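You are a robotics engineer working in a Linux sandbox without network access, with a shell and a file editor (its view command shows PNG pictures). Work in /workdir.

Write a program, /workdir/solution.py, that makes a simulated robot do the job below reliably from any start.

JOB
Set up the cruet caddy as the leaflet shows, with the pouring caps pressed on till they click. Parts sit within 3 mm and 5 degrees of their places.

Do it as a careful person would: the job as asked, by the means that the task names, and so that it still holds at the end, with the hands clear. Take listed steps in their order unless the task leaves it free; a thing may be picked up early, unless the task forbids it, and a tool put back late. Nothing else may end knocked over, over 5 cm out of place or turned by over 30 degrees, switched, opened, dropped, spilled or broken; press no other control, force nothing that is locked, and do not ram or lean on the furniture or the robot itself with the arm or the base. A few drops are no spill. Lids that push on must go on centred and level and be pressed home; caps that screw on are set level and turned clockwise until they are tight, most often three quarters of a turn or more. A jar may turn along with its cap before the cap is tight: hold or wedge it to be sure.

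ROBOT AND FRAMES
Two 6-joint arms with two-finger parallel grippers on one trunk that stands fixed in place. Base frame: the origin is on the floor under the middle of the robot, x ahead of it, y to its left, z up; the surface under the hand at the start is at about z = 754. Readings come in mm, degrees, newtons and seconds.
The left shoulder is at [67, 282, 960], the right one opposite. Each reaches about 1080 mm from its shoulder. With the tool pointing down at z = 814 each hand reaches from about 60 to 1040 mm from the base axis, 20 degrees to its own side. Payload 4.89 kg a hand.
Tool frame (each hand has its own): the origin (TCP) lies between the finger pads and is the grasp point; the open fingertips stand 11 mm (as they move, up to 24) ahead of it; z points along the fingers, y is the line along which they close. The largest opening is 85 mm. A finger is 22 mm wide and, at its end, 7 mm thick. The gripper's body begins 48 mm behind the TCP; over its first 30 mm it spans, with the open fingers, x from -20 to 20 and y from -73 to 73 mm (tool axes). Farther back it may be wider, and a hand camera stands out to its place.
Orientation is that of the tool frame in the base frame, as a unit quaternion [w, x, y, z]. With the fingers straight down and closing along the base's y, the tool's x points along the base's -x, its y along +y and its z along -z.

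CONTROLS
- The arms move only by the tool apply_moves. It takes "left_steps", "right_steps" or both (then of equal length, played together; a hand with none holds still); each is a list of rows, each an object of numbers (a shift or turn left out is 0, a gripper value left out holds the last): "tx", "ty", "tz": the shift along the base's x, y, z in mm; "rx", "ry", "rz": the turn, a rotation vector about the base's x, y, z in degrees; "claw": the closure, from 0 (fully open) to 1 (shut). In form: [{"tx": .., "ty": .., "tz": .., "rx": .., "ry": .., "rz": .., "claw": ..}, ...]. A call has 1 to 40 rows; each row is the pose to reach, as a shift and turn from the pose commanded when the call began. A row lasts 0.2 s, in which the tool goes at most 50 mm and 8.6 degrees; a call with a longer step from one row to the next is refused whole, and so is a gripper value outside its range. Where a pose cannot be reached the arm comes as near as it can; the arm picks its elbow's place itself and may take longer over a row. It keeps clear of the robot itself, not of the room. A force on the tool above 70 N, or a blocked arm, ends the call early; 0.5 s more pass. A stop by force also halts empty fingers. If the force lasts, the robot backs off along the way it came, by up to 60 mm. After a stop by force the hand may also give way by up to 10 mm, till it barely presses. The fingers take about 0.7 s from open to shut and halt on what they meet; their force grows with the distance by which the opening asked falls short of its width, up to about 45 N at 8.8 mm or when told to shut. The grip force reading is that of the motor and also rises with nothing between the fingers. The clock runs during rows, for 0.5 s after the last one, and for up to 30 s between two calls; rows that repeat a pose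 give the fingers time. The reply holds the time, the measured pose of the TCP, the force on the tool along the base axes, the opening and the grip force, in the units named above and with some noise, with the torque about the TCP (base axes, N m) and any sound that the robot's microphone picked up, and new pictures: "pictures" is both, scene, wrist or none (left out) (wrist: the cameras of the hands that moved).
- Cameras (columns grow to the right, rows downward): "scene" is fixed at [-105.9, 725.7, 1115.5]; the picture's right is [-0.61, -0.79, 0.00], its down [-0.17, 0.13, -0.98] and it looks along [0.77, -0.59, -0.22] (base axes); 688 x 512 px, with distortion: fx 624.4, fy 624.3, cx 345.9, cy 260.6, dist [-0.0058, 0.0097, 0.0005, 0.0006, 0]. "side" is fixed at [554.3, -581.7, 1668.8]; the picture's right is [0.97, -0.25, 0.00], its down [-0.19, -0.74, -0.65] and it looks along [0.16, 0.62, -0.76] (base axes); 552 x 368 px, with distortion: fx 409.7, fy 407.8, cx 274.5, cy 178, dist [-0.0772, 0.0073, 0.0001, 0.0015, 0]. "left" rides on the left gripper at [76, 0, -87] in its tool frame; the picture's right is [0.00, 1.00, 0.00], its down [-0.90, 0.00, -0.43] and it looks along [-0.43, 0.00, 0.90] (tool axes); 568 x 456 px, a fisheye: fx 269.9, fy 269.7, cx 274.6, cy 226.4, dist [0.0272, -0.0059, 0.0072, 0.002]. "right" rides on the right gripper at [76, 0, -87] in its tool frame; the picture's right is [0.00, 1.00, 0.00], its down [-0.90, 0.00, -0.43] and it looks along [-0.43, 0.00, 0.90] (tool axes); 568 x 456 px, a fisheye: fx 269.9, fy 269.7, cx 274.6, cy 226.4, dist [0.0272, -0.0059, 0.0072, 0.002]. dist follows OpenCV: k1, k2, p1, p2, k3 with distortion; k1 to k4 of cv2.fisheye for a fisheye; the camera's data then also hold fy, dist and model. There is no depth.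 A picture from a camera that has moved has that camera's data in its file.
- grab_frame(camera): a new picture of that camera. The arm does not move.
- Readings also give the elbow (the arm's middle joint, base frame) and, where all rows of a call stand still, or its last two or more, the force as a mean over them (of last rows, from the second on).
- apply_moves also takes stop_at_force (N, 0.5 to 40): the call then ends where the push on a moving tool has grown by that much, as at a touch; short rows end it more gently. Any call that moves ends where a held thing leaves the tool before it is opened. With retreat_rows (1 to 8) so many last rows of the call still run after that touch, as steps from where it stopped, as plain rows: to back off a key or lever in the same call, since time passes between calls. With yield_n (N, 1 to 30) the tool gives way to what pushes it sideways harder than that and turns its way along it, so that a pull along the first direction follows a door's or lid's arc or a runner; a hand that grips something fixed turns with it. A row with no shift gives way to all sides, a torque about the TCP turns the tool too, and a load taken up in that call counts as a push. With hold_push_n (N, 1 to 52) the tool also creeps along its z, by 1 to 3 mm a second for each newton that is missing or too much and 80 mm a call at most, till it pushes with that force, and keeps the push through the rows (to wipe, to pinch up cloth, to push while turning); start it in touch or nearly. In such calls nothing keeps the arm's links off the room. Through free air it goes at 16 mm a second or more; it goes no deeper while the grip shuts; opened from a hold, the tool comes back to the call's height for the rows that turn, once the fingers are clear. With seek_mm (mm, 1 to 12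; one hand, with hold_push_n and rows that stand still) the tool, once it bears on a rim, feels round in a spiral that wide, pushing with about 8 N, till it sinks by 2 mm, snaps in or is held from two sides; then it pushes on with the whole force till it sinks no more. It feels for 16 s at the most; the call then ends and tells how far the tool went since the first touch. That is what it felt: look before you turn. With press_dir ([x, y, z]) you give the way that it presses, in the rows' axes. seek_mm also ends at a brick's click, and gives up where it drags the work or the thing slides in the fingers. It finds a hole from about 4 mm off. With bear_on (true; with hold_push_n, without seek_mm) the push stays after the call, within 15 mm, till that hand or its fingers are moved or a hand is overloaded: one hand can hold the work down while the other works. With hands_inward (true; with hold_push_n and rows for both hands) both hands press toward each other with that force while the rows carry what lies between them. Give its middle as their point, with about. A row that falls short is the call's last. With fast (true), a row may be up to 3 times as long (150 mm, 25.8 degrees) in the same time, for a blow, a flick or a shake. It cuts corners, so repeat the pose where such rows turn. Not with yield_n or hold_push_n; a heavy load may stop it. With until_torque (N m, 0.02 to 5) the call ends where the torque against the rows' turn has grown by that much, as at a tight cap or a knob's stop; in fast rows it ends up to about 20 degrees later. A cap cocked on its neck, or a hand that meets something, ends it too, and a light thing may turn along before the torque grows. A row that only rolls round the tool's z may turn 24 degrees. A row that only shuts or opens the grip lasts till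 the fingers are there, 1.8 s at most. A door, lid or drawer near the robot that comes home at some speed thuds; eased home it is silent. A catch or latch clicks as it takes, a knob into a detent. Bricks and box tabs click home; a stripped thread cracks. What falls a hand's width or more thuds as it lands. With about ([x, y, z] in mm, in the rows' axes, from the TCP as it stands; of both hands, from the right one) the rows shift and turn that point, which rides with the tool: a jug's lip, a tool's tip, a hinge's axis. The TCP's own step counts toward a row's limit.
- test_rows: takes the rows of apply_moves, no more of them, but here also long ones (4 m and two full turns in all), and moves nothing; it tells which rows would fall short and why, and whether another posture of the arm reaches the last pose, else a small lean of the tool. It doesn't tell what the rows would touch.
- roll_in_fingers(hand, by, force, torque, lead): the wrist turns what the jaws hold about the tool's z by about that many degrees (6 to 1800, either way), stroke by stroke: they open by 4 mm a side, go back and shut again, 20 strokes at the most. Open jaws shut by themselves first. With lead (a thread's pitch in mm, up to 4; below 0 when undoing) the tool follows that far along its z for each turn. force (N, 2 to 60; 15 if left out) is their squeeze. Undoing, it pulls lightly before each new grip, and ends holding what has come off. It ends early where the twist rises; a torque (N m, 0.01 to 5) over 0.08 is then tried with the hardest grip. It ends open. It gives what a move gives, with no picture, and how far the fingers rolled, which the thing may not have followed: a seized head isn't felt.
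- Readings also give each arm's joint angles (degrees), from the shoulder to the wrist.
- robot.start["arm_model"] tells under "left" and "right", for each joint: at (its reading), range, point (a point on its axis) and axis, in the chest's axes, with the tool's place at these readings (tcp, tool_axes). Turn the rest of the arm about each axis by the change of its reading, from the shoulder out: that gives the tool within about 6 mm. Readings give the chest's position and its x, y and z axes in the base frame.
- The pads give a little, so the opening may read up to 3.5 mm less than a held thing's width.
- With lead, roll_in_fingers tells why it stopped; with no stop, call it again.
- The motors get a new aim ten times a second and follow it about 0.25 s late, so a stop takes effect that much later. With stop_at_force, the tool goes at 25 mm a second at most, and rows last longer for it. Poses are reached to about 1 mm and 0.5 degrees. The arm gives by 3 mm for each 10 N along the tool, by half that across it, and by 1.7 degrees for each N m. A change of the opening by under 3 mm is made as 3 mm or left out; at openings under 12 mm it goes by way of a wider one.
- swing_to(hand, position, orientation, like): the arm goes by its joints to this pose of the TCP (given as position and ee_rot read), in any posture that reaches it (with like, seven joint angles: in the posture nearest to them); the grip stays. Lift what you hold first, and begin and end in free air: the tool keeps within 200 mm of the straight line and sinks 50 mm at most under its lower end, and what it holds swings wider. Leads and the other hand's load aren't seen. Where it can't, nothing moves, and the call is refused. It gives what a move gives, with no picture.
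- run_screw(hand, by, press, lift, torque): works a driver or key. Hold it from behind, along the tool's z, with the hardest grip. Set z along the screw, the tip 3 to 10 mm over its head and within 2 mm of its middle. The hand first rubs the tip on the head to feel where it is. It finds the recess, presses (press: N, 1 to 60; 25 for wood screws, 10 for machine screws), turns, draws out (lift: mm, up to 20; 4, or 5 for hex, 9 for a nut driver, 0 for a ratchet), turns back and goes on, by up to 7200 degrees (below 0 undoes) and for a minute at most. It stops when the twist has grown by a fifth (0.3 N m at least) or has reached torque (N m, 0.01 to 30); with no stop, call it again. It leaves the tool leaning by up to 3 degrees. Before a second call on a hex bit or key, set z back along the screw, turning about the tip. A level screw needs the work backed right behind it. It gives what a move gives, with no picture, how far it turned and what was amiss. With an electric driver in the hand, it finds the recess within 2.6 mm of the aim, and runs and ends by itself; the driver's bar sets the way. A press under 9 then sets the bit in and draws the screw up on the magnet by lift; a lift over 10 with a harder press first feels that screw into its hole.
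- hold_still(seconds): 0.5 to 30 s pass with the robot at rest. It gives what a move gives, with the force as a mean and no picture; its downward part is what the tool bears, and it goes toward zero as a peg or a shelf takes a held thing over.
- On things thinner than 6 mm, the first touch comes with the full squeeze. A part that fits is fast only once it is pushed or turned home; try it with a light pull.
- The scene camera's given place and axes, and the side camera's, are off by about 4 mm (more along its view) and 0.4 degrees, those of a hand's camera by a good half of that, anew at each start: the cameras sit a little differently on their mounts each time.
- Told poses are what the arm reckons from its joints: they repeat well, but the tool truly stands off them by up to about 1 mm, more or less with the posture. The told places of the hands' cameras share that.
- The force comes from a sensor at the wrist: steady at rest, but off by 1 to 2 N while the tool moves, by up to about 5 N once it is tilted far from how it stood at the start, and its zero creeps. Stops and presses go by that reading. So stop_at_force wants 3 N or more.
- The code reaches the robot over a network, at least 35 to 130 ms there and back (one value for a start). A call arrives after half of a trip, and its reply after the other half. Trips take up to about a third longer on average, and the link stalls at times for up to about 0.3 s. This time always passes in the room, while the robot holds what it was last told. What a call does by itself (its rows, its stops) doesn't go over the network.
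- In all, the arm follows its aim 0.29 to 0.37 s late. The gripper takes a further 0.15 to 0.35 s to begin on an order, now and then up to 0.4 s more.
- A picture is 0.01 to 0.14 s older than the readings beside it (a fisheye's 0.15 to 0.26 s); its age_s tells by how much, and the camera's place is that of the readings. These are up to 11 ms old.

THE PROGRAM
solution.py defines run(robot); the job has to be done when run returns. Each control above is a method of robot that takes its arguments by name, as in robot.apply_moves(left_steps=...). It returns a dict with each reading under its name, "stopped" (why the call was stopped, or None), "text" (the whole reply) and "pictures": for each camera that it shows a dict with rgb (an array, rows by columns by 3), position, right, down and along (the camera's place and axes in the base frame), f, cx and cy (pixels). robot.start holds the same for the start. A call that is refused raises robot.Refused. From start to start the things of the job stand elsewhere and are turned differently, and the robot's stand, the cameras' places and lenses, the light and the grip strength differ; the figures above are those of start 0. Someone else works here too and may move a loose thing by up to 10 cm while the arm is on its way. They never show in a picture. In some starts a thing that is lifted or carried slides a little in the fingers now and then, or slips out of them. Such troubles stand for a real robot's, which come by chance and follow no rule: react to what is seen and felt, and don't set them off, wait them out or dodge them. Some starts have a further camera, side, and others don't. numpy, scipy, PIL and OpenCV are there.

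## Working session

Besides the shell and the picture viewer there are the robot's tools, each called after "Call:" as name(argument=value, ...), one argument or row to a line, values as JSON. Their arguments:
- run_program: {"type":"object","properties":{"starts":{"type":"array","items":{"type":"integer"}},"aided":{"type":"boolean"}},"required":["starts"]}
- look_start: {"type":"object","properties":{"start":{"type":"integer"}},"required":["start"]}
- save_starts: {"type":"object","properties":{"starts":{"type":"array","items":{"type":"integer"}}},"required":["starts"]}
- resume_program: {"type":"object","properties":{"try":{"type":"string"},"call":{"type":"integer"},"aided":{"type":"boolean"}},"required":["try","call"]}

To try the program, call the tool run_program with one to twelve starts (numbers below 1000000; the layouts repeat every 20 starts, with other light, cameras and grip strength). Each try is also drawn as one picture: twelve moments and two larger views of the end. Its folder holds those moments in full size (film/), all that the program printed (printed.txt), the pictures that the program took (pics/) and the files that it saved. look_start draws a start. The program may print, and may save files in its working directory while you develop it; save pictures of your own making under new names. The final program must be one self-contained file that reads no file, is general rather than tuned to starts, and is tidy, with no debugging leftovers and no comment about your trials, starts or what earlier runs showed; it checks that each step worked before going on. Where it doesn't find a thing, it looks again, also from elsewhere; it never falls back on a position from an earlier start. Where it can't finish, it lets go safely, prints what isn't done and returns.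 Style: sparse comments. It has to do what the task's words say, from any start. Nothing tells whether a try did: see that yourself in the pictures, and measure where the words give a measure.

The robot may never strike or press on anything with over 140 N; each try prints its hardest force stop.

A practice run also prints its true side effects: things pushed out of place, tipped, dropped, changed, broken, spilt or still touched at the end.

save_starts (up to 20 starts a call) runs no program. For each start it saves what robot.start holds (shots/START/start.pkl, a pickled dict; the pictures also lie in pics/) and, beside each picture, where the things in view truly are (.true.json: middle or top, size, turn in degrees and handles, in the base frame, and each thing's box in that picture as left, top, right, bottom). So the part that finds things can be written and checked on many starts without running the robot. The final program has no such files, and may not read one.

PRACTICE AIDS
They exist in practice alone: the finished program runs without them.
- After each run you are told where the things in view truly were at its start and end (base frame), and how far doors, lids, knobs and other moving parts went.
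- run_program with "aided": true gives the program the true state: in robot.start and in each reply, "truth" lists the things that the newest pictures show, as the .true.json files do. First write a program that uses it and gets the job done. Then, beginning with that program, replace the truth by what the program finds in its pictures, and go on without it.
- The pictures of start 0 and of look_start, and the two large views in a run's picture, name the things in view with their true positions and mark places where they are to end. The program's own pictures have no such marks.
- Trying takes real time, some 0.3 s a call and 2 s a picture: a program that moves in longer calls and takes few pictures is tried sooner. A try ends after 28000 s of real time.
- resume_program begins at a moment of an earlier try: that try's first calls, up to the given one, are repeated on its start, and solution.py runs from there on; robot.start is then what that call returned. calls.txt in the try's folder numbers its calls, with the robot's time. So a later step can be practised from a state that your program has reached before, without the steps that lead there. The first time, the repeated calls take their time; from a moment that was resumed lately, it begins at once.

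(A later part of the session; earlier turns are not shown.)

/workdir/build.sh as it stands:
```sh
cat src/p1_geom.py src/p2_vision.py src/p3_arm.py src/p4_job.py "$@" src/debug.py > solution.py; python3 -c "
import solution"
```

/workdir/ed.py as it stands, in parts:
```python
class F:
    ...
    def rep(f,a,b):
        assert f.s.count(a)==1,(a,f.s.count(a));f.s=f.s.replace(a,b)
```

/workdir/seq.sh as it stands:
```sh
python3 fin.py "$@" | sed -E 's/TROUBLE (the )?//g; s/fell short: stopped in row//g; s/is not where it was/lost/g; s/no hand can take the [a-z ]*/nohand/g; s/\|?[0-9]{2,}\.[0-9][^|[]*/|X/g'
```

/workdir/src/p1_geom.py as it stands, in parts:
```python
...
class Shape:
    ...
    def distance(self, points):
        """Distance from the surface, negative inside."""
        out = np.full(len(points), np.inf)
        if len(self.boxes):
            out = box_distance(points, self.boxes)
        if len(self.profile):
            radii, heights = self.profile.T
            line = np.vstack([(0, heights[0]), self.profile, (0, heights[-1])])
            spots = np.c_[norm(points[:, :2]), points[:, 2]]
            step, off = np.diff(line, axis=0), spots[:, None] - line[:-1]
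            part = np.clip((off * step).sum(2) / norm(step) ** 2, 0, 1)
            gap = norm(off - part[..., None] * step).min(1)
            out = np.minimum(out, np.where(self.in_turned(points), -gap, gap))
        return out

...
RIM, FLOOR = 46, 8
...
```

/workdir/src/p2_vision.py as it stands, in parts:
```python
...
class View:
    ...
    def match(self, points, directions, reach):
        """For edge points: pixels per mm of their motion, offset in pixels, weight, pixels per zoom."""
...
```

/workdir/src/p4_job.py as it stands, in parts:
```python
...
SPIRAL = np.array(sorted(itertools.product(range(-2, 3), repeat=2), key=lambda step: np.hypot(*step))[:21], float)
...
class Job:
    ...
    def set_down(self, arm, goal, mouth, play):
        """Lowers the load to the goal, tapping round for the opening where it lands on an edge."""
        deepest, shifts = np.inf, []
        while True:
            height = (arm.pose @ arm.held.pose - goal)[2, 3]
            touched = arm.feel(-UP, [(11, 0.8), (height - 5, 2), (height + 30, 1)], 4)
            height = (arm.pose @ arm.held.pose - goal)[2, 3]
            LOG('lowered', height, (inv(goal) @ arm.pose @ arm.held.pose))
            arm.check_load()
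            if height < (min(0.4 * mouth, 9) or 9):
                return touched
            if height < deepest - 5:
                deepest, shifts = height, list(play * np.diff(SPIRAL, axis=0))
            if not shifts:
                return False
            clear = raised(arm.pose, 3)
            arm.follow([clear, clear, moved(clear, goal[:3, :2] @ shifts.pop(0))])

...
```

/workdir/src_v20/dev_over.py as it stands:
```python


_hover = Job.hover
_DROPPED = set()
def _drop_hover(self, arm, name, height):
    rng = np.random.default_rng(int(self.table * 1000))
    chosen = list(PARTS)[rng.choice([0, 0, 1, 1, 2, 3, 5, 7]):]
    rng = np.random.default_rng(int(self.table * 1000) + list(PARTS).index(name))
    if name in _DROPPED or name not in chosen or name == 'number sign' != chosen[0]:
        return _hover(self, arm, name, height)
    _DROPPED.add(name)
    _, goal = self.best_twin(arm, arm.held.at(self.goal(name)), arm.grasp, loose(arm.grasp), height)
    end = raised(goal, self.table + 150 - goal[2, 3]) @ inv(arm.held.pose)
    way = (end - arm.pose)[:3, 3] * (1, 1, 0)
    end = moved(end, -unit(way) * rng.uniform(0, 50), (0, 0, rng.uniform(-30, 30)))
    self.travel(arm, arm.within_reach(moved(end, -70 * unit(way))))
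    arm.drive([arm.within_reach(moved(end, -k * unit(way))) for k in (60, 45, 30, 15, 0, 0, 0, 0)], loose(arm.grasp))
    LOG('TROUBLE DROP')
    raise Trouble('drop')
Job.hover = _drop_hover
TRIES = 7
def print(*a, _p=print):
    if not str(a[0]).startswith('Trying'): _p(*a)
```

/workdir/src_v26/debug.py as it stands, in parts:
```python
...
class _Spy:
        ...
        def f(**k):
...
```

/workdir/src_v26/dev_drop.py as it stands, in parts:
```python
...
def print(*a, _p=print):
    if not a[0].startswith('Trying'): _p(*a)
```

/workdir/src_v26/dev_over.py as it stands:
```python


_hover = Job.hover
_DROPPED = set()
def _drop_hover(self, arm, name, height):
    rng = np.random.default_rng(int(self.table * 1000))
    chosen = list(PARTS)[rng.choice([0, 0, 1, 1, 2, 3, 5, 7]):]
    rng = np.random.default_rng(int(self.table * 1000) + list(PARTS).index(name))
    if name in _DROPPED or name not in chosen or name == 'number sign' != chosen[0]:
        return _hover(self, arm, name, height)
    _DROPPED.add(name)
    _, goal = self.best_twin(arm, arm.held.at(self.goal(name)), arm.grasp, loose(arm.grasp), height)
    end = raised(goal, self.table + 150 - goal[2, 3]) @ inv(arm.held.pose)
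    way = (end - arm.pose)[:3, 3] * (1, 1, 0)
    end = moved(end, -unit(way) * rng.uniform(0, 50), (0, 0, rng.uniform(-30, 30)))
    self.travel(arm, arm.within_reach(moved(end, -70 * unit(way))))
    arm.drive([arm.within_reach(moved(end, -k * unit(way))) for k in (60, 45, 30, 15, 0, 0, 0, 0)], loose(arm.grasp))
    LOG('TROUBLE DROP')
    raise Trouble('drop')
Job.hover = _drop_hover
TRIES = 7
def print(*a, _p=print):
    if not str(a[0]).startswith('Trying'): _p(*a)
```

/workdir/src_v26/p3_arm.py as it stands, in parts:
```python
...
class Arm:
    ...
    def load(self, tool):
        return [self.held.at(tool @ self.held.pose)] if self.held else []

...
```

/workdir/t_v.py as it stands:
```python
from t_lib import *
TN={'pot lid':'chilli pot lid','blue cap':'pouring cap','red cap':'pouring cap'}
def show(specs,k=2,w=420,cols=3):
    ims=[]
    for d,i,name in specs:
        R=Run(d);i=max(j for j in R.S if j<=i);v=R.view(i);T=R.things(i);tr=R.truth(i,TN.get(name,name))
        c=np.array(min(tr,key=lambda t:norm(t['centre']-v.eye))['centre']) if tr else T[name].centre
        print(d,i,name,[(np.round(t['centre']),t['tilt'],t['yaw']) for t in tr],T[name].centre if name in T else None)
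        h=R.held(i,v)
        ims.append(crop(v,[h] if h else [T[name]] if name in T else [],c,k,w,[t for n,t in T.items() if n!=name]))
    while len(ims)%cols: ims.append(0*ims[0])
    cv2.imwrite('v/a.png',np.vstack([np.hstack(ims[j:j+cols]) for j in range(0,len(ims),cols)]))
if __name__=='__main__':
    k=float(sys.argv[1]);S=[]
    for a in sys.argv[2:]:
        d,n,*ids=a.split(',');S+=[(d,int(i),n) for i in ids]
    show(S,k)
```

Call:
run_program(
  starts=[171,172,173,174,175,176],
  aided=true,
)

```text
start 171: the program ran to its end; ended at 1886 s after 643 calls; force stops 0; side effects: none; picture: runs/028_start171/film.png
truly, at the start (base frame, mm): cruet caddy middle [537.0, 110.0, 766.0], turned -26.0 degrees; long divider middle [593.0, 399.0, 777.0], turned -62.0 degrees; short divider middle [518.0, 360.0, 777.0], turned -62.0 degrees; number sign middle [742.0, 387.0, 821.0], turned -102.0 degrees; soy cruet middle [741.0, -31.0, 793.0], turned 101.0 degrees; vinegar cruet middle [775.0, 124.0, 793.0], turned 59.0 degrees; chilli pot middle [463.0, -246.0, 773.0], turned -3.0 degrees; chilli pot lid middle [615.0, -51.0, 758.0], turned 172.0 degrees; wipes carton middle [466.0, -366.0, 781.0], turned 39.0 degrees; pouring cap middle [523.0, -144.0, 756.0], turned -108.0 degrees; pouring cap middle [893.0, -75.0, 756.0], turned 172.0 degrees; divider rest middle [556.0, 379.0, 754.0], turned -62.0 degrees; sign rest middle [742.0, 387.0, 754.0], turned -102.0 degrees; leaflet middle [950.0, 218.0, 876.0], turned -83.0 degrees
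truly, at the end (base frame, mm): cruet caddy middle [538.0, 111.0, 766.0], turned -26.0 degrees; long divider middle [533.0, 102.0, 777.0], turned -25.0 degrees; short divider middle [521.0, 108.0, 777.0], turned 64.0 degrees; number sign middle [568.0, 174.0, 821.0], turned 154.0 degrees; soy cruet middle [505.0, 153.0, 801.0], turned -107.0 degrees; vinegar cruet middle [475.0, 92.0, 801.0], turned 16.0 degrees; chilli pot middle [549.0, 57.0, 781.0], turned -25.0 degrees; chilli pot lid middle [550.0, 56.0, 819.0], turned 154.0 degrees; wipes carton middle [578.0, 117.0, 789.0], turned 154.0 degrees; pouring cap middle [505.0, 153.0, 854.0], turned -78.0 degrees; pouring cap middle [475.0, 92.0, 854.0], turned 48.0 degrees; divider rest middle [555.0, 379.0, 754.0], turned -62.0 degrees
The caddy is set up.

start 172: the program ran to its end; ended at 1509 s after 535 calls; force stops 0; side effects: none; picture: runs/028_start172/film.png
truly, at the start (base frame, mm): cruet caddy middle [763.0, -34.0, 766.0], turned 140.0 degrees; long divider middle [742.0, 231.0, 777.0], turned -100.0 degrees; short divider middle [660.0, 245.0, 777.0], turned -100.0 degrees; number sign middle [872.0, 170.0, 821.0], turned -110.0 degrees; soy cruet middle [744.0, -295.0, 793.0], turned -30.0 degrees; vinegar cruet middle [663.0, -241.0, 793.0], turned -170.0 degrees; chilli pot middle [740.0, -452.0, 773.0], turned -13.0 degrees; chilli pot lid middle [488.0, -351.0, 758.0], turned -1.0 degrees; wipes carton middle [1019.0, -383.0, 781.0], turned -90.0 degrees; pouring cap middle [533.0, -55.0, 756.0], turned -28.0 degrees; pouring cap middle [599.0, -416.0, 756.0], turned 36.0 degrees; divider rest middle [701.0, 238.0, 754.0], turned -100.0 degrees; sign rest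 middle [872.0, 170.0, 754.0], turned -110.0 degrees
truly, at the end (base frame, mm): cruet caddy middle [763.0, -34.0, 766.0], turned 140.0 degrees; long divider middle [769.0, -27.0, 777.0], turned 140.0 degrees; short divider middle [779.0, -36.0, 777.0], turned -130.0 degrees; number sign middle [718.0, -88.0, 821.0], turned 140.0 degrees; soy cruet middle [785.0, -84.0, 801.0], turned 20.0 degrees; vinegar cruet middle [827.0, -32.0, 801.0], turned 167.0 degrees; chilli pot middle [763.0, 20.0, 781.0], turned 138.0 degrees; chilli pot lid middle [763.0, 21.0, 819.0], turned 138.0 degrees; wipes carton middle [721.0, -31.0, 789.0], turned 140.0 degrees; pouring cap middle [785.0, -84.0, 854.0], turned 5.0 degrees; pouring cap middle [827.0, -32.0, 854.0], turned -88.0 degrees
The caddy is set up.

start 173: the program ran to its end; ended at 1069 s after 412 calls; force stops 0; side effects: none; picture: runs/028_start173/film.png
truly, at the start (base frame, mm): cruet caddy middle [648.0, 106.0, 780.0], turned 110.0 degrees; long divider middle [592.0, 397.0, 791.0], turned -67.0 degrees; short divider middle [515.0, 364.0, 791.0], turned -67.0 degrees; number sign middle [864.0, 371.0, 835.0], turned -73.0 degrees; soy cruet middle [616.0, -98.0, 807.0], turned 117.0 degrees; vinegar cruet middle [437.0, 31.0, 807.0], turned -112.0 degrees; chilli pot middle [718.0, -355.0, 787.0], turned -35.0 degrees; chilli pot lid middle [819.0, -143.0, 772.0], turned -96.0 degrees; wipes carton middle [854.0, -322.0, 795.0], turned 116.0 degrees; pouring cap middle [396.0, -200.0, 770.0], turned -170.0 degrees; pouring cap middle [613.0, -204.0, 770.0], turned 169.0 degrees; divider rest middle [553.0, 381.0, 768.0], turned -67.0 degrees; sign rest middle [864.0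, 371.0, 768.0], turned -73.0 degrees
truly, at the end (base frame, mm): cruet caddy middle [648.0, 106.0, 780.0], turned 110.0 degrees; long divider middle [657.0, 110.0, 791.0], turned 111.0 degrees; short divider middle [661.0, 96.0, 791.0], turned 21.0 degrees; number sign middle [581.0, 82.0, 835.0], turned -70.0 degrees; soy cruet middle [642.0, 52.0, 815.0], turned 123.0 degrees; vinegar cruet middle [706.0, 77.0, 815.0], turned -106.0 degrees; chilli pot middle [677.0, 153.0, 795.0], turned 110.0 degrees; chilli pot lid middle [676.0, 154.0, 833.0], turned -69.0 degrees; wipes carton middle [614.0, 129.0, 803.0], turned 110.0 degrees; pouring cap middle [642.0, 52.0, 868.0], turned -165.0 degrees; pouring cap middle [706.0, 77.0, 868.0], turned -171.0 degrees; divider rest middle [553.0, 381.0, 768.0], turned -67.0 degrees
The caddy is set up.

start 174: the program ran to its end; ended at 1000 s after 386 calls; force stops 0; side effects: none; picture: runs/028_start174/film.png
truly, at the start (base frame, mm): cruet caddy middle [772.0, -6.0, 781.0], turned 81.0 degrees; long divider middle [677.0, 287.0, 792.0], turned -111.0 degrees; short divider middle [599.0, 317.0, 792.0], turned -111.0 degrees; number sign middle [832.0, 238.0, 836.0], turned -95.0 degrees; soy cruet middle [728.0, -173.0, 808.0], turned -73.0 degrees; vinegar cruet middle [587.0, 71.0, 808.0], turned 139.0 degrees; chilli pot middle [489.0, -172.0, 788.0], turned 47.0 degrees; chilli pot lid middle [815.0, -229.0, 772.0], turned 117.0 degrees; wipes carton middle [720.0, -336.0, 795.0], turned -61.0 degrees; pouring cap middle [636.0, -145.0, 771.0], turned -84.0 degrees; pouring cap middle [826.0, -402.0, 771.0], turned -171.0 degrees; divider rest middle [638.0, 302.0, 769.0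], turned -111.0 degrees
truly, at the end (base frame, mm): cruet caddy middle [772.0, -6.0, 781.0], turned 81.0 degrees; long divider middle [782.0, -8.0, 792.0], turned 81.0 degrees; short divider middle [779.0, -21.0, 792.0], turned 171.0 degrees; number sign middle [703.0, 4.0, 836.0], turned 81.0 degrees; soy cruet middle [740.0, -49.0, 816.0], turned -92.0 degrees; vinegar cruet middle [808.0, -59.0, 816.0], turned 130.0 degrees; chilli pot middle [820.0, 21.0, 796.0], turned 81.0 degrees; chilli pot lid middle [821.0, 20.0, 833.0], turned 81.0 degrees; wipes carton middle [753.0, 31.0, 803.0], turned 81.0 degrees; pouring cap middle [740.0, -49.0, 869.0], turned 66.0 degrees; pouring cap middle [808.0, -59.0, 869.0], turned -134.0 degrees
The caddy is set up.

start 175: the program ran to its end; ended at 1787 s after 617 calls; force stops 0; side effects: none; picture: runs/028_start175/film.png
truly, at the start (base frame, mm): cruet caddy middle [666.0, 139.0, 775.0], turned 88.0 degrees; long divider middle [637.0, 386.0, 786.0], turned -61.0 degrees; short divider middle [564.0, 345.0, 786.0], turned -61.0 degrees; number sign middle [752.0, 435.0, 830.0], turned -98.0 degrees; soy cruet middle [519.0, -42.0, 802.0], turned 156.0 degrees; vinegar cruet middle [863.0, -48.0, 802.0], turned 50.0 degrees; chilli pot middle [472.0, -237.0, 782.0], turned 48.0 degrees; chilli pot lid middle [716.0, -101.0, 767.0], turned -69.0 degrees; wipes carton middle [904.0, -124.0, 790.0], turned -168.0 degrees; pouring cap middle [721.0, -274.0, 765.0], turned -31.0 degrees; pouring cap middle [766.0, -388.0, 765.0], turned -46.0 degrees; divider rest middle [600.0, 366.0, 763.0], turned -61.0 degrees; sign rest middle [752.0, 435.0, 763.0], turned -98.0 degrees; leaflet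 middle [1042.0, 176.0, 885.0], turned -91.0 degrees
truly, at the end (base frame, mm): cruet caddy middle [665.0, 139.0, 775.0], turned 88.0 degrees; long divider middle [674.0, 138.0, 786.0], turned 88.0 degrees; short divider middle [674.0, 124.0, 786.0], turned -2.0 degrees; number sign middle [595.0, 141.0, 830.0], turned -92.0 degrees; soy cruet middle [638.0, 93.0, 810.0], turned 1.0 degrees; vinegar cruet middle [707.0, 88.0, 810.0], turned 4.0 degrees; chilli pot middle [709.0, 171.0, 790.0], turned 90.0 degrees; chilli pot lid middle [709.0, 170.0, 828.0], turned -90.0 degrees; wipes carton middle [642.0, 174.0, 798.0], turned 88.0 degrees; pouring cap middle [638.0, 93.0, 863.0], turned -38.0 degrees; pouring cap middle [707.0, 88.0, 863.0], turned -111.0 degrees; divider rest middle [599.0, 365.0, 763.0], turned -61.0 degrees
The caddy is set up.

start 176: the program ran to its end; ended at 1441 s after 549 calls; force stops 0; side effects: none; picture: runs/028_start176/film.png
truly, at the start (base frame, mm): cruet caddy middle [558.0, 23.0, 772.0], turned 99.0 degrees; long divider middle [635.0, 316.0, 783.0], turned -83.0 degrees; short divider middle [551.0, 306.0, 783.0], turned -83.0 degrees; number sign middle [727.0, 226.0, 827.0], turned -72.0 degrees; soy cruet middle [728.0, -37.0, 799.0], turned -46.0 degrees; vinegar cruet middle [631.0, -156.0, 799.0], turned -1.0 degrees; chilli pot middle [517.0, -298.0, 779.0], turned -151.0 degrees; chilli pot lid middle [840.0, -236.0, 763.0], turned 4.0 degrees; wipes carton middle [702.0, -424.0, 786.0], turned 41.0 degrees; pouring cap middle [617.0, -320.0, 762.0], turned 45.0 degrees; pouring cap middle [722.0, -297.0, 762.0], turned -92.0 degrees; divider rest middle [593.0, 311.0, 760.0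], turned -83.0 degrees; sign rest middle [727.0, 226.0, 760.0], turned -72.0 degrees
truly, at the end (base frame, mm): cruet caddy middle [557.0, 26.0, 772.0], turned 99.0 degrees; long divider middle [566.0, 28.0, 783.0], turned 99.0 degrees; short divider middle [569.0, 14.0, 783.0], turned 9.0 degrees; number sign middle [488.0, 15.0, 827.0], turned -80.0 degrees; soy cruet middle [540.0, -25.0, 807.0], turned -54.0 degrees; vinegar cruet middle [606.0, -14.0, 807.0], turned 81.0 degrees; chilli pot middle [594.0, 66.0, 787.0], turned -80.0 degrees; chilli pot lid middle [593.0, 67.0, 824.0], turned 99.0 degrees; wipes carton middle [528.0, 57.0, 794.0], turned 99.0 degrees; pouring cap middle [540.0, -25.0, 860.0], turned 55.0 degrees; pouring cap middle [606.0, -14.0, 860.0], turned -97.0 degrees; divider rest middle [593.0, 311.0, 760.0], turned -83.0 degrees
The caddy is set up.
```

```bash
cd /workdir; sh seq.sh runs/028_*; grep -h -E "drag|refused" runs/028_*/log.txt | cut -c1-200
```

```text
028_start171 1.0|0.6|0.7|1.2|1.2|0.5|1.7|1.1 [643] cpu |X
     lon![53]<0.94 2><0.91 4> lon. sho{[99] left arm  6 (left hand): th}<0.96 5><0.97 5> sho![124]<0.87 91><0.90 91> shoH. num. vin![217]<0.91 90><0.87 92> vinHR. vin. soy{[292] right arm  5 (right hand):}<0.83 1><0.78 0> soy![317]<0.83 91><0.76 93> soyHR. soy. blu{[398] right arm  6 (right hand):}<0.91 138><0.82 142> bluHR. blu. red![487]<0.90 1><0.89 0> red. chi. wip![573]<0.97 0><0.96 0> wip. pot.
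028_start172 0.3|0.9|0.4|0.9|1.0|2.2 yaw-2|0.2|1.9 yaw-2 [535] cpu |X
     lon![47]<0.89 15><0.90 15> lons. sho![99]<0.97 1><0.97 1> shos...... num. vin![188]<0.90 88><0.89 88> vinR. vin. soy. blu![279]<0.79 3><0.88 1> blu. red{[327] red cap lost}<0.97 2><0.94 0> red![356]<0.94 3><0.90 3> red. chi![409]<0.87 0><0.86 0> chi. wipR{[460] right arm  28 (right hand)}<0.99 0><0.97 0> wip. pots..
028_start173 0.8|0.7|1.2|1.4|0.8|0.3|0.9|1.7 [412] cpu |X
     lon. sho![73]<0.91 66><0.86 67> shoH. num. vin. soy. soy. blu. red. chi. wip![320]<0.88 179><0.97 90> wipR. wip. pot.
028_start174 0.8|0.4|1.0|1.3|0.6|0.4|0.4|1.1 [386] cpu |X
     lon. sho. num. vin. soy. blu. red![204]<0.88 141><0.89 146> redHRs. red. chi. wip![318]<0.98 0><0.98 0> wips. pot.
028_start175 0.8|0.7|0.4|1.5|1.4|0.8 yaw2|0.3|1.6 yaw2 [617] cpu |X
     lons. sho{[70] left arm  6 (left hand): th}<0.95 1><0.97 1> sho{[92] left arm  6 (left hand): th}<0.94 4><0.94 4> shos......... num{[157] left arm  13 (left hand): }<0.93 72><0.92 71> num<0.92 72><0.94 72> num<0.93 90><0.86 90> numHs..... vin. soy![291]<0.82 94><0.82 90> soyR. soy. blu![359]<0.85 88><0.89 94> bluR. blu. red![433]<0.96 3><0.90 1> red. chi. wip![517]<0.97 0><0.98 0> wip. pot![569]<0.92 1><0.92 3> pot..
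028_start176 0.6|0.5|0.1|1.6|0.4|0.8|1.4|1.8 [549] cpu |X
     lon![46]<0.95 4><0.93 4> lon.....................s......... sho..... num. vin![218]<0.93 91><0.88 91> vinR. vin. soys. blu. red![340]<0.93 2><0.90 2> red. chi![393]<0.86 91><0.80 90> chiRs. chi. wip![462]<0.96 90><0.99 90> wipR. wip. pot.
[169] drag (120.00 0.18) 0.00
[188] drag (118.29 -20.17) 0.00
```

```bash
cd /workdir; cat > t_final.py <<'E'
import sys,re,numpy as np
G={'long divider':(0,-9.5),'short divider':(-14,-9.5),'number sign':(0,70),'blue cap':(-48,-43.5),'red cap':(-48,24.5),'wipes carton':(34,24.5),'pot lid':(34,-43.5)}
for d in sys.argv[1:]:
    o={}
    for l in open(d+'/log.txt'):
        m=re.match(r'\[\d+\] sits ([a-z ]+) <(\S+) (\S+) \S+ \| \S+ \S+ (\S+)>',l)
        if m and m[1] in G: o[m[1]]='%5.1f %4.1f'%(float(m[2])-G[m[1]][0],float(m[3])-G[m[1]][1])+(' y%4.1f'%((float(m[4])+45)%90-45) if m[1] in('pot lid','wipes carton') else '')
    print(d[-3:],' |'.join(o.values()))
E
python3 t_final.py runs/017_* runs/027_* runs/028_*; grep -E "==|sits|lowered|SLID|load" runs/028_start172/log.txt | awk -F'[][]' '$2>500' | cut -c1-150
```

```text
120   0.2  0.0 |  0.2 -0.9 | -0.4 -0.2 | -0.0 -0.0 |  1.0 -0.1 | -0.5 -0.2 y 0.5 |  0.1  0.3 y 0.5
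121  -0.3 -0.0 |  0.2  0.4 |  0.5  0.1 | -0.4  0.9 |  0.8 -0.8 | -0.5 -0.5 y-0.3 |  0.5 -0.9 y-0.7
122   0.1  0.1 |  0.1 -0.1 | -0.3  0.3 |  0.5 -0.6 |  1.2  0.7 |  0.5 -0.4 y 0.2 | -0.0 -0.6 y-0.2
123   1.4 -0.0 |  0.3  0.5 |  0.0  0.1 |  0.1  0.0 |  0.8  0.3 | -0.1 -0.5 y 0.0 | -0.4 -1.0 y 0.4
124   0.1  0.0 |  0.4  1.1 | -0.1  0.0 |  1.1  0.4 |  0.2  1.3 | -0.4  0.4 y-0.0 |  0.0 -1.6 y-0.1
125   0.6  0.1 | -0.2  0.5 |  0.7  0.7 | -0.3  0.2 | -0.1 -0.2 | -0.1 -0.0 y-0.2 | -0.3  0.3 y-0.3
126   0.1 -0.2 | -0.1  0.1 | -0.2  0.1 | -0.1  0.5 |  0.8 -0.2 |  0.1 -0.6 y 0.2 | -0.1 -0.5 y-0.1
127   0.7  0.1 | -0.2  0.5 | -0.4  0.2 |  1.2 -0.5 | -0.4 -1.3 | -0.7 -1.2 y-0.0 | -0.1  0.4 y 0.2
128   0.2  0.2 | -0.5  0.0 |  0.7  0.5 | -0.5 -0.6 |  0.5 -0.8 | -0.1  0.0 y-0.1 | -1.1  0.7 y-0.1
129   0.7 -0.2 |  0.3 -0.4 | -0.6  0.7 | -0.0 -0.3 |  0.2  0.3 |  0.1 -0.3 y 0.1 |  0.0  0.3 y-0.1
130  -0.0 -0.2 |  0.1 -0.1 | -0.8  0.6 |  0.6 -1.1 | -0.0 -0.5 |  0.0 -0.1 y 0.2 | -0.6 -0.9 y 0.1
135   0.3  0.1 | -0.2  0.1 |  0.0  0.0 | -0.5  0.8 |  0.0 -0.4 | -0.1 -0.5 y 0.5 | -0.3  0.4 y-0.0
159   0.1  0.2 | -0.0 -0.3 | -0.2  0.5 |  0.4  0.6 | -0.3  0.3 |  0.9 -0.2 y 0.4 | -0.5  0.3 y 0.7
160   0.8  0.4 |  0.2 -0.2 | -0.9 -0.0 |  1.7  0.3 |  0.2 -0.7 | -0.2 -0.4 y-0.2 | -0.3  1.2 y-0.5
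161  -0.8 -0.3 |  0.1 -0.6 |  0.4  0.2 | -0.0  0.7 |  0.4 -0.5 |  0.3  0.3 y-0.2 | -0.0 -0.6 y-1.3
162   0.9 -0.2 | -0.1  0.3 |  0.3  0.0 | -0.3  0.7 |  0.1 -0.6 | -0.3  0.0 y-0.1 |  0.1 -0.6 y 0.6
163   0.4  0.1 | -0.1 -0.2 |  0.2  0.3 |  0.2 -0.6 |  0.6 -0.4 |  0.0 -0.3 y 0.1 |  0.9 -0.7 y 0.6
164   0.1  0.1 | -0.0  0.4 | -0.2 -0.2 | -0.0  1.1 |  0.6 -0.3 | -0.3 -0.9 y 0.4 |  0.1 -0.9 y-0.2
165   0.3 -0.3 |  0.0  0.1 |  0.0 -0.3 |  0.0  0.0 |  0.2 -0.5 | -0.5 -0.4 y-0.4 |  1.0  0.3 y 0.3
166   0.2  0.0 | -0.1  0.3 | -0.6  0.2 | -0.5  0.4 |  0.5 -0.2 | -0.0 -0.4 y 0.2 |  0.3 -0.4 y-0.5
167   0.4  0.2 | -0.1 -0.4 | -0.5  0.2 |  0.5  0.5 | -0.4 -1.2 | -0.2 -0.9 y-0.2 |  0.4 -0.0 y 0.2
168   0.1  0.1 |  0.3  0.4 |  0.7  0.0 |  0.4 -0.5 | -1.0 -0.4 | -0.7 -0.6 y 0.0 |  0.0  0.1 y 0.4
169  -0.1 -0.3 |  0.2 -0.6 | -0.4  0.3 |  0.6 -0.5 |  0.4  0.6 |  0.4 -0.4 y 0.4 |  0.1  0.0 y-0.1
170   0.4  0.3 | -0.5 -0.2 | -0.3  0.1 |  0.2 -0.5 |  0.3 -1.4 |  0.1 -0.5 y 0.3 | -0.4 -0.3 y 0.5
171   0.5  0.0 |  0.2 -1.4 |  0.1  0.4 |  0.1 -0.6 |  1.2  0.0 | -0.1 -1.3 y 0.1 |  0.6  0.1 y 0.0
172   0.3 -0.1 |  0.4  0.3 |  0.1 -0.1 |  0.5  0.6 | -0.9 -0.9 | -0.0  0.1 y 0.1 |  1.8  0.7 y-2.7
173   0.7 -0.2 | -0.1 -0.2 |  0.8  0.7 |  0.7 -1.0 | -0.6 -0.4 | -0.5 -0.8 y-0.2 |  0.2  0.0 y 0.3
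174   0.2 -0.4 |  0.2 -0.0 | -0.2  0.0 |  1.2  0.4 |  0.5  0.3 | -0.2 -0.4 y-0.2 | -0.4 -0.9 y-0.2
175   0.0  0.1 | -0.3  0.6 | -0.5 -0.2 | -1.0  0.1 |  1.1  0.4 |  0.6 -0.4 y 0.1 | -1.3  0.1 y 2.2
176   0.5  0.3 | -0.3 -0.5 |  0.0  0.6 |  0.2  1.0 |  0.5 -0.1 |  0.5 -0.7 y-0.2 |  0.2  0.8 y 0.0
[502] sits wipes carton <34.33 24.51 8.00 | -0.00 0.00 -179.87> <-0.33 -0.01 -0.00 | -0.00 -0.00 0.13>
[502] == pot lid 7 ((9.40 right 21 0.00 0.00))
[515] load <0.00 -0.00 2.08 | 0.00 -0.00 -0.00> 0.70 0.70
[515] SLID <0.01 -0.00 2.28 | 0.00 0.24 -0.00>
[517] load <-0.00 -0.00 -0.38 | 0.00 -0.00 -0.00> 0.75 0.75
[519] lowered 5.12 <0.48 0.76 5.12 | 0.29 -0.08 -0.10>
[521] lowered -0.18 <-1.23 0.16 -0.18 | 0.24 0.07 -0.10>
[529] sits pot lid <35.17 -42.43 61.00 | -0.00 0.00 177.66> <-0.70 -0.05 -0.00 | 0.00 0.00 -2.49>
[533] sits long divider <0.27 -9.63 8.00 | -0.00 0.00 -0.17> <0.27 -0.13 -0.00 | -0.00 0.00 -0.17>
[533] sits short divider <-13.60 -9.21 8.00 | -0.00 -0.00 89.93> <0.29 -0.40 -0.00 | -0.00 0.00 -0.07>
[533] sits number sign <0.10 69.89 8.00 | -0.00 -0.00 -180.00> <-0.10 0.11 -0.00 | 0.00 -0.00 0.00>
[533] sits blue cap <-47.47 -42.88 98.00 | 0.00 -0.00 60.00> <-0.01 0.62 -0.00 | 0.00 -0.00 0.00>
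[533] sits red cap <-48.86 23.59 98.00 | -0.00 0.00 72.92> <-0.33 -0.99 -0.00 | -0.00 0.00 -0.00>
[533] sits wipes carton <33.98 24.55 7.99 | -0.00 0.00 -179.92> <0.02 -0.05 -0.01 | -0.00 -0.00 0.08>
[533] sits pot lid <35.83 -42.77 61.00 | -0.00 0.00 177.27> <-0.67 0.32 -0.00 | -0.00 -0.00 -0.39>
```

```bash
cd /workdir; grep -E "==|sits|lowered|SLID|load|held|track|anyhow" runs/028_start176/log.txt | awk -F'[][]' '$2>50 && $2<150' | cut -c1-110 | awk 'NR<16 || NR>30'
```

```text
[52] anyhow long divider 0.95 (633.84 315.82 33.52) 4.16
[58] anyhow long divider 0.93 (633.51 315.78 33.94) 3.88
[58] == long divider 38 ((13.41 left 6 3.88 0.07))
[60] track long divider <0.21 0.37 -1.55 | 0.08 0.10 -0.02> 0.97
[62] track long divider <-0.45 -0.14 -0.61 | 0.02 0.26 0.01> 0.97
[66] held 0.93
[70] track caddy <0.05 -0.01 0.11 | -0.00 0.00 -0.04> 0.94
[72] load <0.67 0.03 2.28 | 0.00 0.61 0.00> 0.87 0.87
[75] track caddy <0.01 -0.15 0.14 | -0.00 0.00 0.03> 0.91
[77] lowered 17.25 <-0.43 0.18 17.25 | 0.24 0.03 0.08>
[79] lowered 16.86 <-0.53 0.29 16.86 | 0.25 0.19 0.08>
[81] lowered 16.96 <-0.77 0.02 16.96 | 0.25 0.19 0.08>
[83] lowered 16.76 <0.09 1.00 16.76 | 0.25 0.19 0.08>
[85] lowered 17.05 <0.56 0.37 17.05 | 0.16 0.12 0.08>
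[87] lowered 16.85 <-0.61 0.04 16.85 | 0.16 0.12 0.08>
[120] load <0.25 -0.02 -7.98 | 0.00 -1.40 0.00> 0.56 0.56
[120] SLID <0.48 -0.03 -7.90 | 0.00 -1.18 0.00>
[123] track caddy <1.89 0.83 0.22 | -0.00 0.00 0.28> 0.92
[125] lowered 10.46 <-0.58 0.03 10.46 | -0.28 -0.13 -0.12>
[127] lowered 10.57 <-0.87 -0.24 10.57 | -0.26 0.03 -0.12>
[129] lowered 10.37 <-0.26 -0.85 10.37 | -0.26 0.03 -0.05>
[131] lowered 9.86 <-0.05 0.14 9.86 | -0.28 -0.13 -0.05>
[133] lowered 9.67 <0.20 0.09 9.67 | -0.26 0.03 -0.05>
[135] lowered 9.47 <-1.24 -0.68 9.47 | -0.26 0.03 -0.21>
[137] lowered 9.56 <-1.24 0.34 9.56 | -0.28 -0.13 -0.21>
[139] lowered 9.47 <0.57 -0.77 9.47 | -0.26 0.03 -0.21>
[141] lowered 8.78 <0.64 0.34 8.78 | -0.33 0.28 -0.12>
[148] track caddy <1.14 -0.32 -0.00 | -0.00 -0.00 -0.04> 0.92
[148] track long divider <0.78 0.17 -0.00 | -0.00 0.00 0.04> 0.90
[148] sits long divider <0.78 -9.33 8.00 | -0.00 0.00 0.04> <0.78 0.17 -0.00 | -0.00 0.00 0.04>
[148] == short divider 38 ((22.12 left 6 0.00 0.00))
```

```bash
cd /workdir; python3 t_v.py 2 "028_start176,long divider,62,66,72,75,120,123"; python3 - <<'E'
import pickle
s,rec=pickle.load(open('runs/028_start176/rec.pkl','rb'))
for i in list(range(76,84))+[125,127,141]:
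    n,k,r=rec[i-1];print(i,r['left_position'],r['left_contact_force'],r['left_wrist_torque'],(r['stopped'] or '')[:20])
E
```

```text
028_start176 62 long divider [(array([633., 316., 783.]), 4, -83.0)] [633.98 315.57 781.62]
028_start176 66 long divider [(array([634., 316., 783.]), 4, -83.0)] [633.84 315.89 781.01]
028_start176 72 long divider [(array([567.,  24., 869.]), 0, 99.0)] None
028_start176 75 long divider [(array([567.,  25., 828.]), 0, 99.0)] None
028_start176 120 long divider [(array([565.,  27., 823.]), 0, 99.0)] None
028_start176 123 long divider [(array([567.,  26., 817.]), 1, 99.0)] None
76 [567.1, 28.1, 841.8] [-0.5, -0.2, 0.0] [0.02, -0.06, 0.01] 
77 [567.0, 27.5, 816.5] [-0.1, -0.8, -0.1] [0.1, -0.01, 0.01] stopped in row 24 (l
78 [567.2, 27.6, 819.3] [-0.4, 0.1, -0.7] [-0.01, -0.05, -0.01] 
79 [566.9, 27.5, 816.1] [-0.1, 0.2, 0.5] [-0.04, 0.0, 0.0] stopped in row 8 (le
80 [567.1, 27.4, 819.2] [-0.4, 0.4, -0.8] [-0.05, -0.05, 0.0] 
81 [567.2, 27.3, 816.2] [-1.1, -0.2, 1.8] [0.16, -0.04, -0.03] stopped in row 8 (le
82 [565.9, 27.9, 819.0] [0.5, -0.7, -0.4] [-0.05, -0.05, 0.0] 
83 [566.1, 28.0, 816.0] [0.1, -0.4, -0.2] [0.07, -0.01, -0.01] stopped in row 8 (le
125 [565.7, 28.5, 817.7] [-0.3, 0.4, 0.2] [-0.08, -0.03, 0.02] stopped in row 26 (l
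127 [566.0, 28.4, 817.8] [-0.1, 0.4, 0.7] [-0.13, 0.01, 0.04] stopped in row 9 (le
141 [565.1, 30.0, 816.0] [0.3, 0.0, -0.4] [-0.02, 0.03, 0.01] stopped in row 8 (le
```

View /workdir/v/a.png

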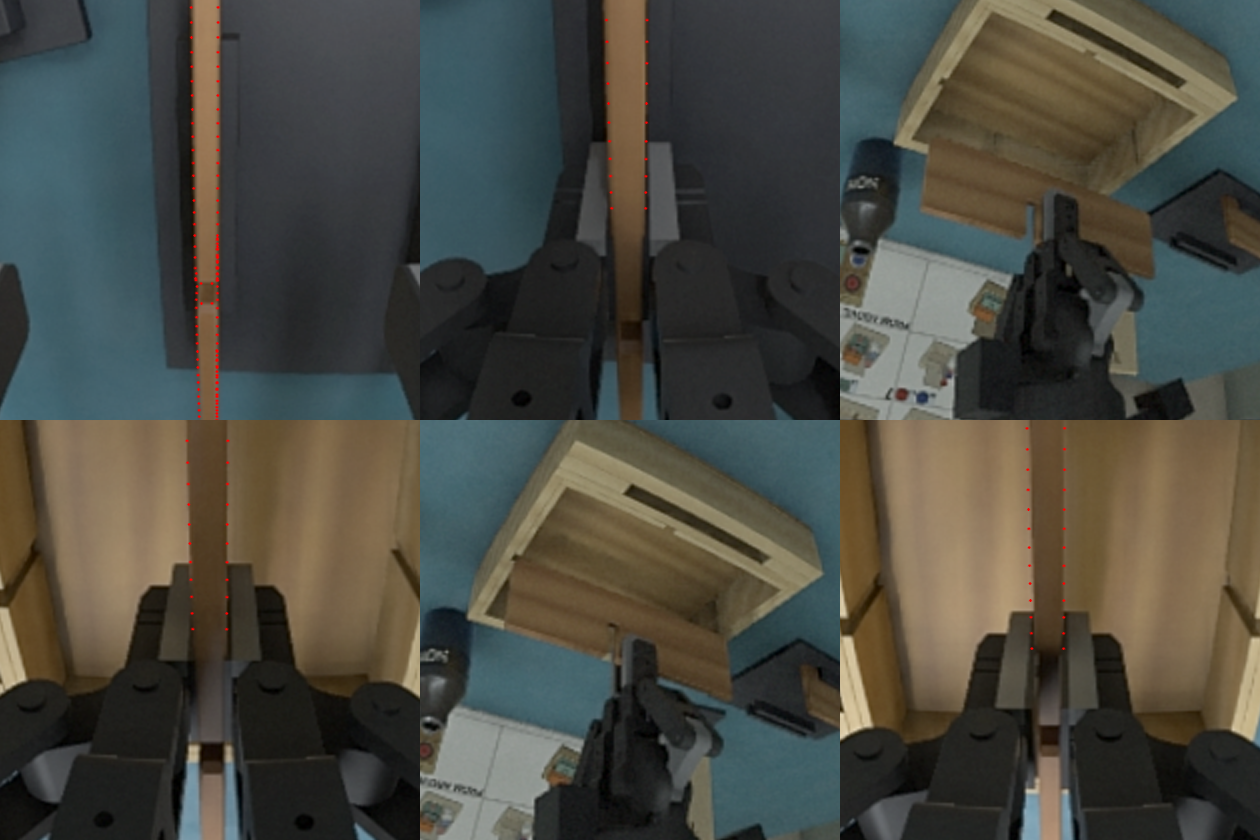

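```bash
cd /workdir; cat > e.py <<'E'
from ed import F
with F('p4_job.py') as f:
    f.rep('''            if height < deepest - 5:
                deepest, shifts = height, list(play * np.diff(SPIRAL, axis=0))
            if not shifts:
                return False
''','''            inside = height < min(mouth, RIM - FLOOR) - 14  # it may have slid down in the jaws
            if height < deepest - 5:
                deepest, shifts = height, list(play * np.diff(SPIRAL[:5] if inside else SPIRAL, axis=0))
            if not shifts:
                return inside
''')
with F('p1_geom.py') as f:
    f.rep('''            radii, heights = self.profile.T
            line = np.vstack([(0, heights[0]), self.profile, (0, heights[-1])])
''','''            line = np.vstack([(0, self.profile[0, 1]), self.profile, (0, self.profile[-1, 1])])
''')
E
python3 e.py; sed -i 's/^TRIES = 7/TRIES = 8/' src/dev_over.py; sh build.sh src/dev_over.py
```

```text
(no output)
```

Call:
run_program(
  starts=[177,178,179,180,181,182],
  aided=true,
)

```text
start 177: the program ran to its end; ended at 895 s after 216 calls; force stops 0; side effects: none; picture: runs/029_start177/film.png
truly, at the start (base frame, mm): cruet caddy middle [742.0, 184.0, 779.0], turned -84.0 degrees; long divider middle [580.0, 438.0, 790.0], turned -79.0 degrees; short divider middle [497.0, 422.0, 790.0], turned -79.0 degrees; number sign middle [746.0, 433.0, 834.0], turned -116.0 degrees; soy cruet middle [537.0, 113.0, 806.0], turned 61.0 degrees; vinegar cruet middle [716.0, -138.0, 806.0], turned -33.0 degrees; chilli pot middle [673.0, -368.0, 786.0], turned 26.0 degrees; chilli pot lid middle [730.0, -268.0, 770.0], turned 157.0 degrees; wipes carton middle [610.0, -154.0, 793.0], turned -125.0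 degrees; pouring cap middle [772.0, 39.0, 769.0], turned 160.0 degrees; pouring cap middle [514.0, -1.0, 769.0], turned 41.0 degrees; divider rest middle [538.0, 430.0, 767.0], turned -79.0 degrees; sign rest middle [746.0, 433.0, 767.0], turned -116.0 degrees
truly, at the end (base frame, mm): cruet caddy middle [741.0, 183.0, 779.0], turned -84.0 degrees; long divider middle [769.0, 447.0, 789.0], turned 65.0 degrees; short divider middle [497.0, 422.0, 790.0], turned -79.0 degrees; number sign middle [745.0, 434.0, 834.0], turned -116.0 degrees; soy cruet middle [537.0, 113.0, 806.0], turned 61.0 degrees; vinegar cruet middle [716.0, -138.0, 806.0], turned -33.0 degrees; chilli pot middle [673.0, -368.0, 786.0], turned 26.0 degrees; chilli pot lid middle [730.0, -268.0, 770.0], turned 157.0 degrees; wipes carton middle [610.0, -154.0, 793.0], turned -125.0 degrees; pouring cap middle [772.0, 39.0, 769.0], turned 160.0 degrees; pouring cap middle [514.0, -1.0, 769.0], turned 41.0 degrees; divider rest middle [538.0, 430.0, 767.0], turned -79.0 degrees
Not done: long divider, short divider, number sign, vinegar cruet, soy cruet, blue cap, red cap, chilli pot, wipes carton, pot lid

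start 178: the program ran to its end; ended at 2297 s after 738 calls; force stops 0; side effects: cd vinegar was dropped, not set down; cd wipes was dropped, not set down; cd soy was dropped, not set down; picture: runs/029_start178/film.png
truly, at the start (base frame, mm): cruet caddy middle [659.0, 65.0, 766.0], turned -171.0 degrees; long divider middle [651.0, 343.0, 777.0], turned -112.0 degrees; short divider middle [573.0, 374.0, 777.0], turned -112.0 degrees; number sign middle [811.0, 326.0, 821.0], turned -107.0 degrees; soy cruet middle [732.0, -125.0, 793.0], turned -5.0 degrees; vinegar cruet middle [803.0, -245.0, 793.0], turned 47.0 degrees; chilli pot middle [489.0, -227.0, 773.0], turned 142.0 degrees; chilli pot lid middle [801.0, -363.0, 758.0], turned 15.0 degrees; wipes carton middle [610.0, -363.0, 781.0], turned 142.0 degrees; pouring cap middle [834.0, 182.0, 756.0], turned -49.0 degrees; pouring cap middle [510.0, -20.0, 756.0], turned 50.0 degrees; divider rest middle [612.0, 359.0, 754.0], turned -112.0 degrees; sign rest middle [811.0, 326.0, 754.0], turned -107.0 degrees
truly, at the end (base frame, mm): cruet caddy middle [659.0, 65.0, 766.0], turned -171.0 degrees; long divider middle [658.0, 75.0, 777.0], turned -171.0 degrees; short divider middle [672.0, 76.0, 777.0], turned -81.0 degrees; number sign middle [669.0, -4.0, 821.0], turned -171.0 degrees; soy cruet middle [710.0, 49.0, 801.0], turned -4.0 degrees; vinegar cruet middle [699.0, 115.0, 801.0], turned 179.0 degrees; chilli pot middle [618.0, 103.0, 781.0], turned -171.0 degrees; chilli pot lid middle [618.0, 102.0, 819.0], turned 8.0 degrees; wipes carton middle [628.0, 37.0, 789.0], turned -171.0 degrees; pouring cap middle [710.0, 49.0, 854.0], turned -52.0 degrees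; pouring cap middle [699.0, 115.0, 854.0], turned 20.0 degrees; divider rest middle [612.0, 359.0, 754.0], turned -112.0 degrees
The caddy is set up.

start 179: the program ran to its end; ended at 1328 s after 374 calls; force stops 0; side effects: none; picture: runs/029_start179/film.png
truly, at the start (base frame, mm): cruet caddy middle [570.0, 42.0, 765.0], turned 171.0 degrees; long divider middle [616.0, 287.0, 776.0], turned -67.0 degrees; short divider middle [539.0, 254.0, 776.0], turned -67.0 degrees; number sign middle [749.0, 303.0, 820.0], turned -92.0 degrees; soy cruet middle [775.0, 150.0, 792.0], turned -98.0 degrees; vinegar cruet middle [646.0, -219.0, 792.0], turned 75.0 degrees; chilli pot middle [480.0, -296.0, 772.0], turned -107.0 degrees; chilli pot lid middle [707.0, -115.0, 757.0], turned 158.0 degrees; wipes carton middle [828.0, -237.0, 780.0], turned -165.0 degrees; pouring cap middle [714.0, 38.0, 755.0], turned 105.0 degrees; pouring cap middle [564.0, -180.0, 755.0], turned 19.0 degrees; divider rest middle [577.0, 271.0, 753.0], turned -67.0 degrees; sign rest middle [749.0, 303.0, 753.0], turned -92.0 degrees
truly, at the end (base frame, mm): cruet caddy middle [570.0, 42.0, 765.0], turned 171.0 degrees; long divider middle [572.0, 51.0, 776.0], turned 171.0 degrees; short divider middle [585.0, 49.0, 776.0], turned -99.0 degrees; number sign middle [559.0, -27.0, 820.0], turned 171.0 degrees; soy cruet middle [613.0, 10.0, 800.0], turned -29.0 degrees; vinegar cruet middle [625.0, 77.0, 800.0], turned 85.0 degrees; chilli pot middle [480.0, -296.0, 772.0], turned -107.0 degrees; chilli pot lid middle [727.0, -123.0, 757.0], turned 178.0 degrees; wipes carton middle [828.0, -237.0, 780.0], turned -165.0 degrees; pouring cap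 middle [714.0, 38.0, 755.0], turned 105.0 degrees; pouring cap middle [507.0, 40.0, 763.0], turned -155.0 degrees; divider rest middle [577.0, 270.0, 753.0], turned -67.0 degrees
Not done: blue cap, red cap, chilli pot, wipes carton, pot lid

start 180: the program ran to its end; ended at 2531 s after 610 calls; force stops 0; side effects: none; picture: runs/029_start180/film.png
truly, at the start (base frame, mm): cruet caddy middle [622.0, 186.0, 777.0], turned 62.0 degrees; long divider middle [647.0, 460.0, 788.0], turned -84.0 degrees; short divider middle [563.0, 451.0, 788.0], turned -84.0 degrees; number sign middle [767.0, 474.0, 832.0], turned -71.0 degrees; soy cruet middle [846.0, 209.0, 804.0], turned -68.0 degrees; vinegar cruet middle [747.0, 11.0, 804.0], turned -30.0 degrees; chilli pot middle [971.0, -257.0, 784.0], turned 49.0 degrees; chilli pot lid middle [867.0, 57.0, 768.0], turned 9.0 degrees; wipes carton middle [708.0, -252.0, 791.0], turned -101.0 degrees; pouring cap middle [565.0, -111.0, 767.0], turned -179.0 degrees; pouring cap middle [736.0, -88.0, 767.0], turned -58.0 degrees; divider rest middle [605.0, 455.0, 765.0], turned -84.0 degrees
truly, at the end (base frame, mm): cruet caddy middle [622.0, 186.0, 777.0], turned 62.0 degrees; long divider middle [631.0, 181.0, 788.0], turned 62.0 degrees; short divider middle [624.0, 169.0, 788.0], turned 152.0 degrees; number sign middle [561.0, 219.0, 832.0], turned 62.0 degrees; soy cruet middle [618.0, 237.0, 801.0], turned -31.0 degrees; vinegar cruet middle [638.0, 124.0, 812.0], turned -74.0 degrees; chilli pot middle [971.0, -257.0, 784.0], turned 49.0 degrees; chilli pot lid middle [867.0, 57.0, 768.0], turned 9.0 degrees; wipes carton middle [708.0, -252.0, 791.0], turned -101.0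 degrees; pouring cap middle [565.0, -111.0, 767.0], turned -179.0 degrees; pouring cap middle [736.0, -88.0, 767.0], turned -58.0 degrees; divider rest middle [605.0, 455.0, 765.0], turned -84.0 degrees
Not done: soy cruet, blue cap, red cap, chilli pot, wipes carton, pot lid

start 181: the program ran to its end; ended at 1188 s after 425 calls; force stops 0; side effects: none; picture: runs/029_start181/film.png
truly, at the start (base frame, mm): cruet caddy middle [618.0, 56.0, 767.0], turned -115.0 degrees; long divider middle [737.0, 297.0, 778.0], turned -115.0 degrees; short divider middle [661.0, 332.0, 778.0], turned -115.0 degrees; number sign middle [894.0, 279.0, 822.0], turned -106.0 degrees; soy cruet middle [756.0, -121.0, 794.0], turned -124.0 degrees; vinegar cruet middle [590.0, -149.0, 794.0], turned -18.0 degrees; chilli pot middle [831.0, -2.0, 774.0], turned -41.0 degrees; chilli pot lid middle [748.0, -392.0, 759.0], turned -163.0 degrees; wipes carton middle [909.0, -315.0, 782.0], turned 32.0 degrees; pouring cap middle [600.0, -248.0, 757.0], turned -121.0 degrees; pouring cap middle [737.0, -236.0, 757.0], turned -59.0 degrees; divider rest middle [699.0, 314.0, 755.0], turned -115.0 degrees
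truly, at the end (base frame, mm): cruet caddy middle [618.0, 56.0, 767.0], turned -115.0 degrees; long divider middle [609.0, 60.0, 778.0], turned -115.0 degrees; short divider middle [615.0, 73.0, 779.0], turned 155.0 degrees; number sign middle [680.0, 26.0, 822.0], turned -115.0 degrees; soy cruet middle [660.0, 90.0, 802.0], turned -165.0 degrees; vinegar cruet middle [599.0, 118.0, 802.0], turned 7.0 degrees; chilli pot middle [564.0, 43.0, 782.0], turned -116.0 degrees; chilli pot lid middle [565.0, 44.0, 820.0], turned -116.0 degrees; wipes carton middle [625.0, 16.0, 790.0], turned 65.0 degrees; pouring cap middle [660.0, 90.0, 855.0], turned -146.0 degrees; pouring cap middle [599.0, 118.0, 855.0], turned -25.0 degrees
The caddy is set up.

start 182: the program ran to its end; ended at 1208 s after 380 calls; force stops 0; side effects: none; picture: runs/029_start182/film.png
truly, at the start (base frame, mm): cruet caddy middle [619.0, 149.0, 763.0], turned -3.0 degrees; long divider middle [648.0, 359.0, 774.0], turned -111.0 degrees; short divider middle [570.0, 389.0, 774.0], turned -111.0 degrees; number sign middle [763.0, 420.0, 818.0], turned -75.0 degrees; soy cruet middle [473.0, -238.0, 790.0], turned -166.0 degrees; vinegar cruet middle [440.0, 55.0, 790.0], turned 166.0 degrees; chilli pot middle [847.0, -2.0, 770.0], turned -10.0 degrees; chilli pot lid middle [709.0, -348.0, 754.0], turned 43.0 degrees; wipes carton middle [755.0, -178.0, 777.0], turned 89.0 degrees; pouring cap middle [976.0, -189.0, 753.0], turned 122.0 degrees; pouring cap middle [618.0, -56.0, 753.0], turned 157.0 degrees; divider rest middle [609.0, 374.0, 751.0], turned -111.0 degrees; sign rest middle [763.0, 420.0, 751.0], turned -75.0 degrees
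truly, at the end (base frame, mm): cruet caddy middle [621.0, 149.0, 763.0], turned -3.0 degrees; long divider middle [621.0, 139.0, 774.0], turned -3.0 degrees; short divider middle [607.0, 141.0, 800.0], turned 87.0 degrees; number sign middle [624.0, 218.0, 818.0], turned -3.0 degrees; soy cruet middle [569.0, 173.0, 798.0], turned -151.0 degrees; vinegar cruet middle [569.0, 108.0, 798.0], turned -160.0 degrees; chilli pot middle [847.0, -2.0, 770.0], turned -10.0 degrees; chilli pot lid middle [709.0, -348.0, 754.0], turned 43.0 degrees; wipes carton middle [755.0, -178.0, 777.0], turned 89.0 degrees; pouring cap middle [976.0, -189.0, 753.0], turned 122.0 degrees; pouring cap middle [618.0, -56.0, 753.0], turned 157.0 degrees; divider rest middle [609.0, 374.0, 751.0], turned -111.0 degrees
Not done: soy cruet, blue cap, red cap, chilli pot, wipes carton, pot lid
```

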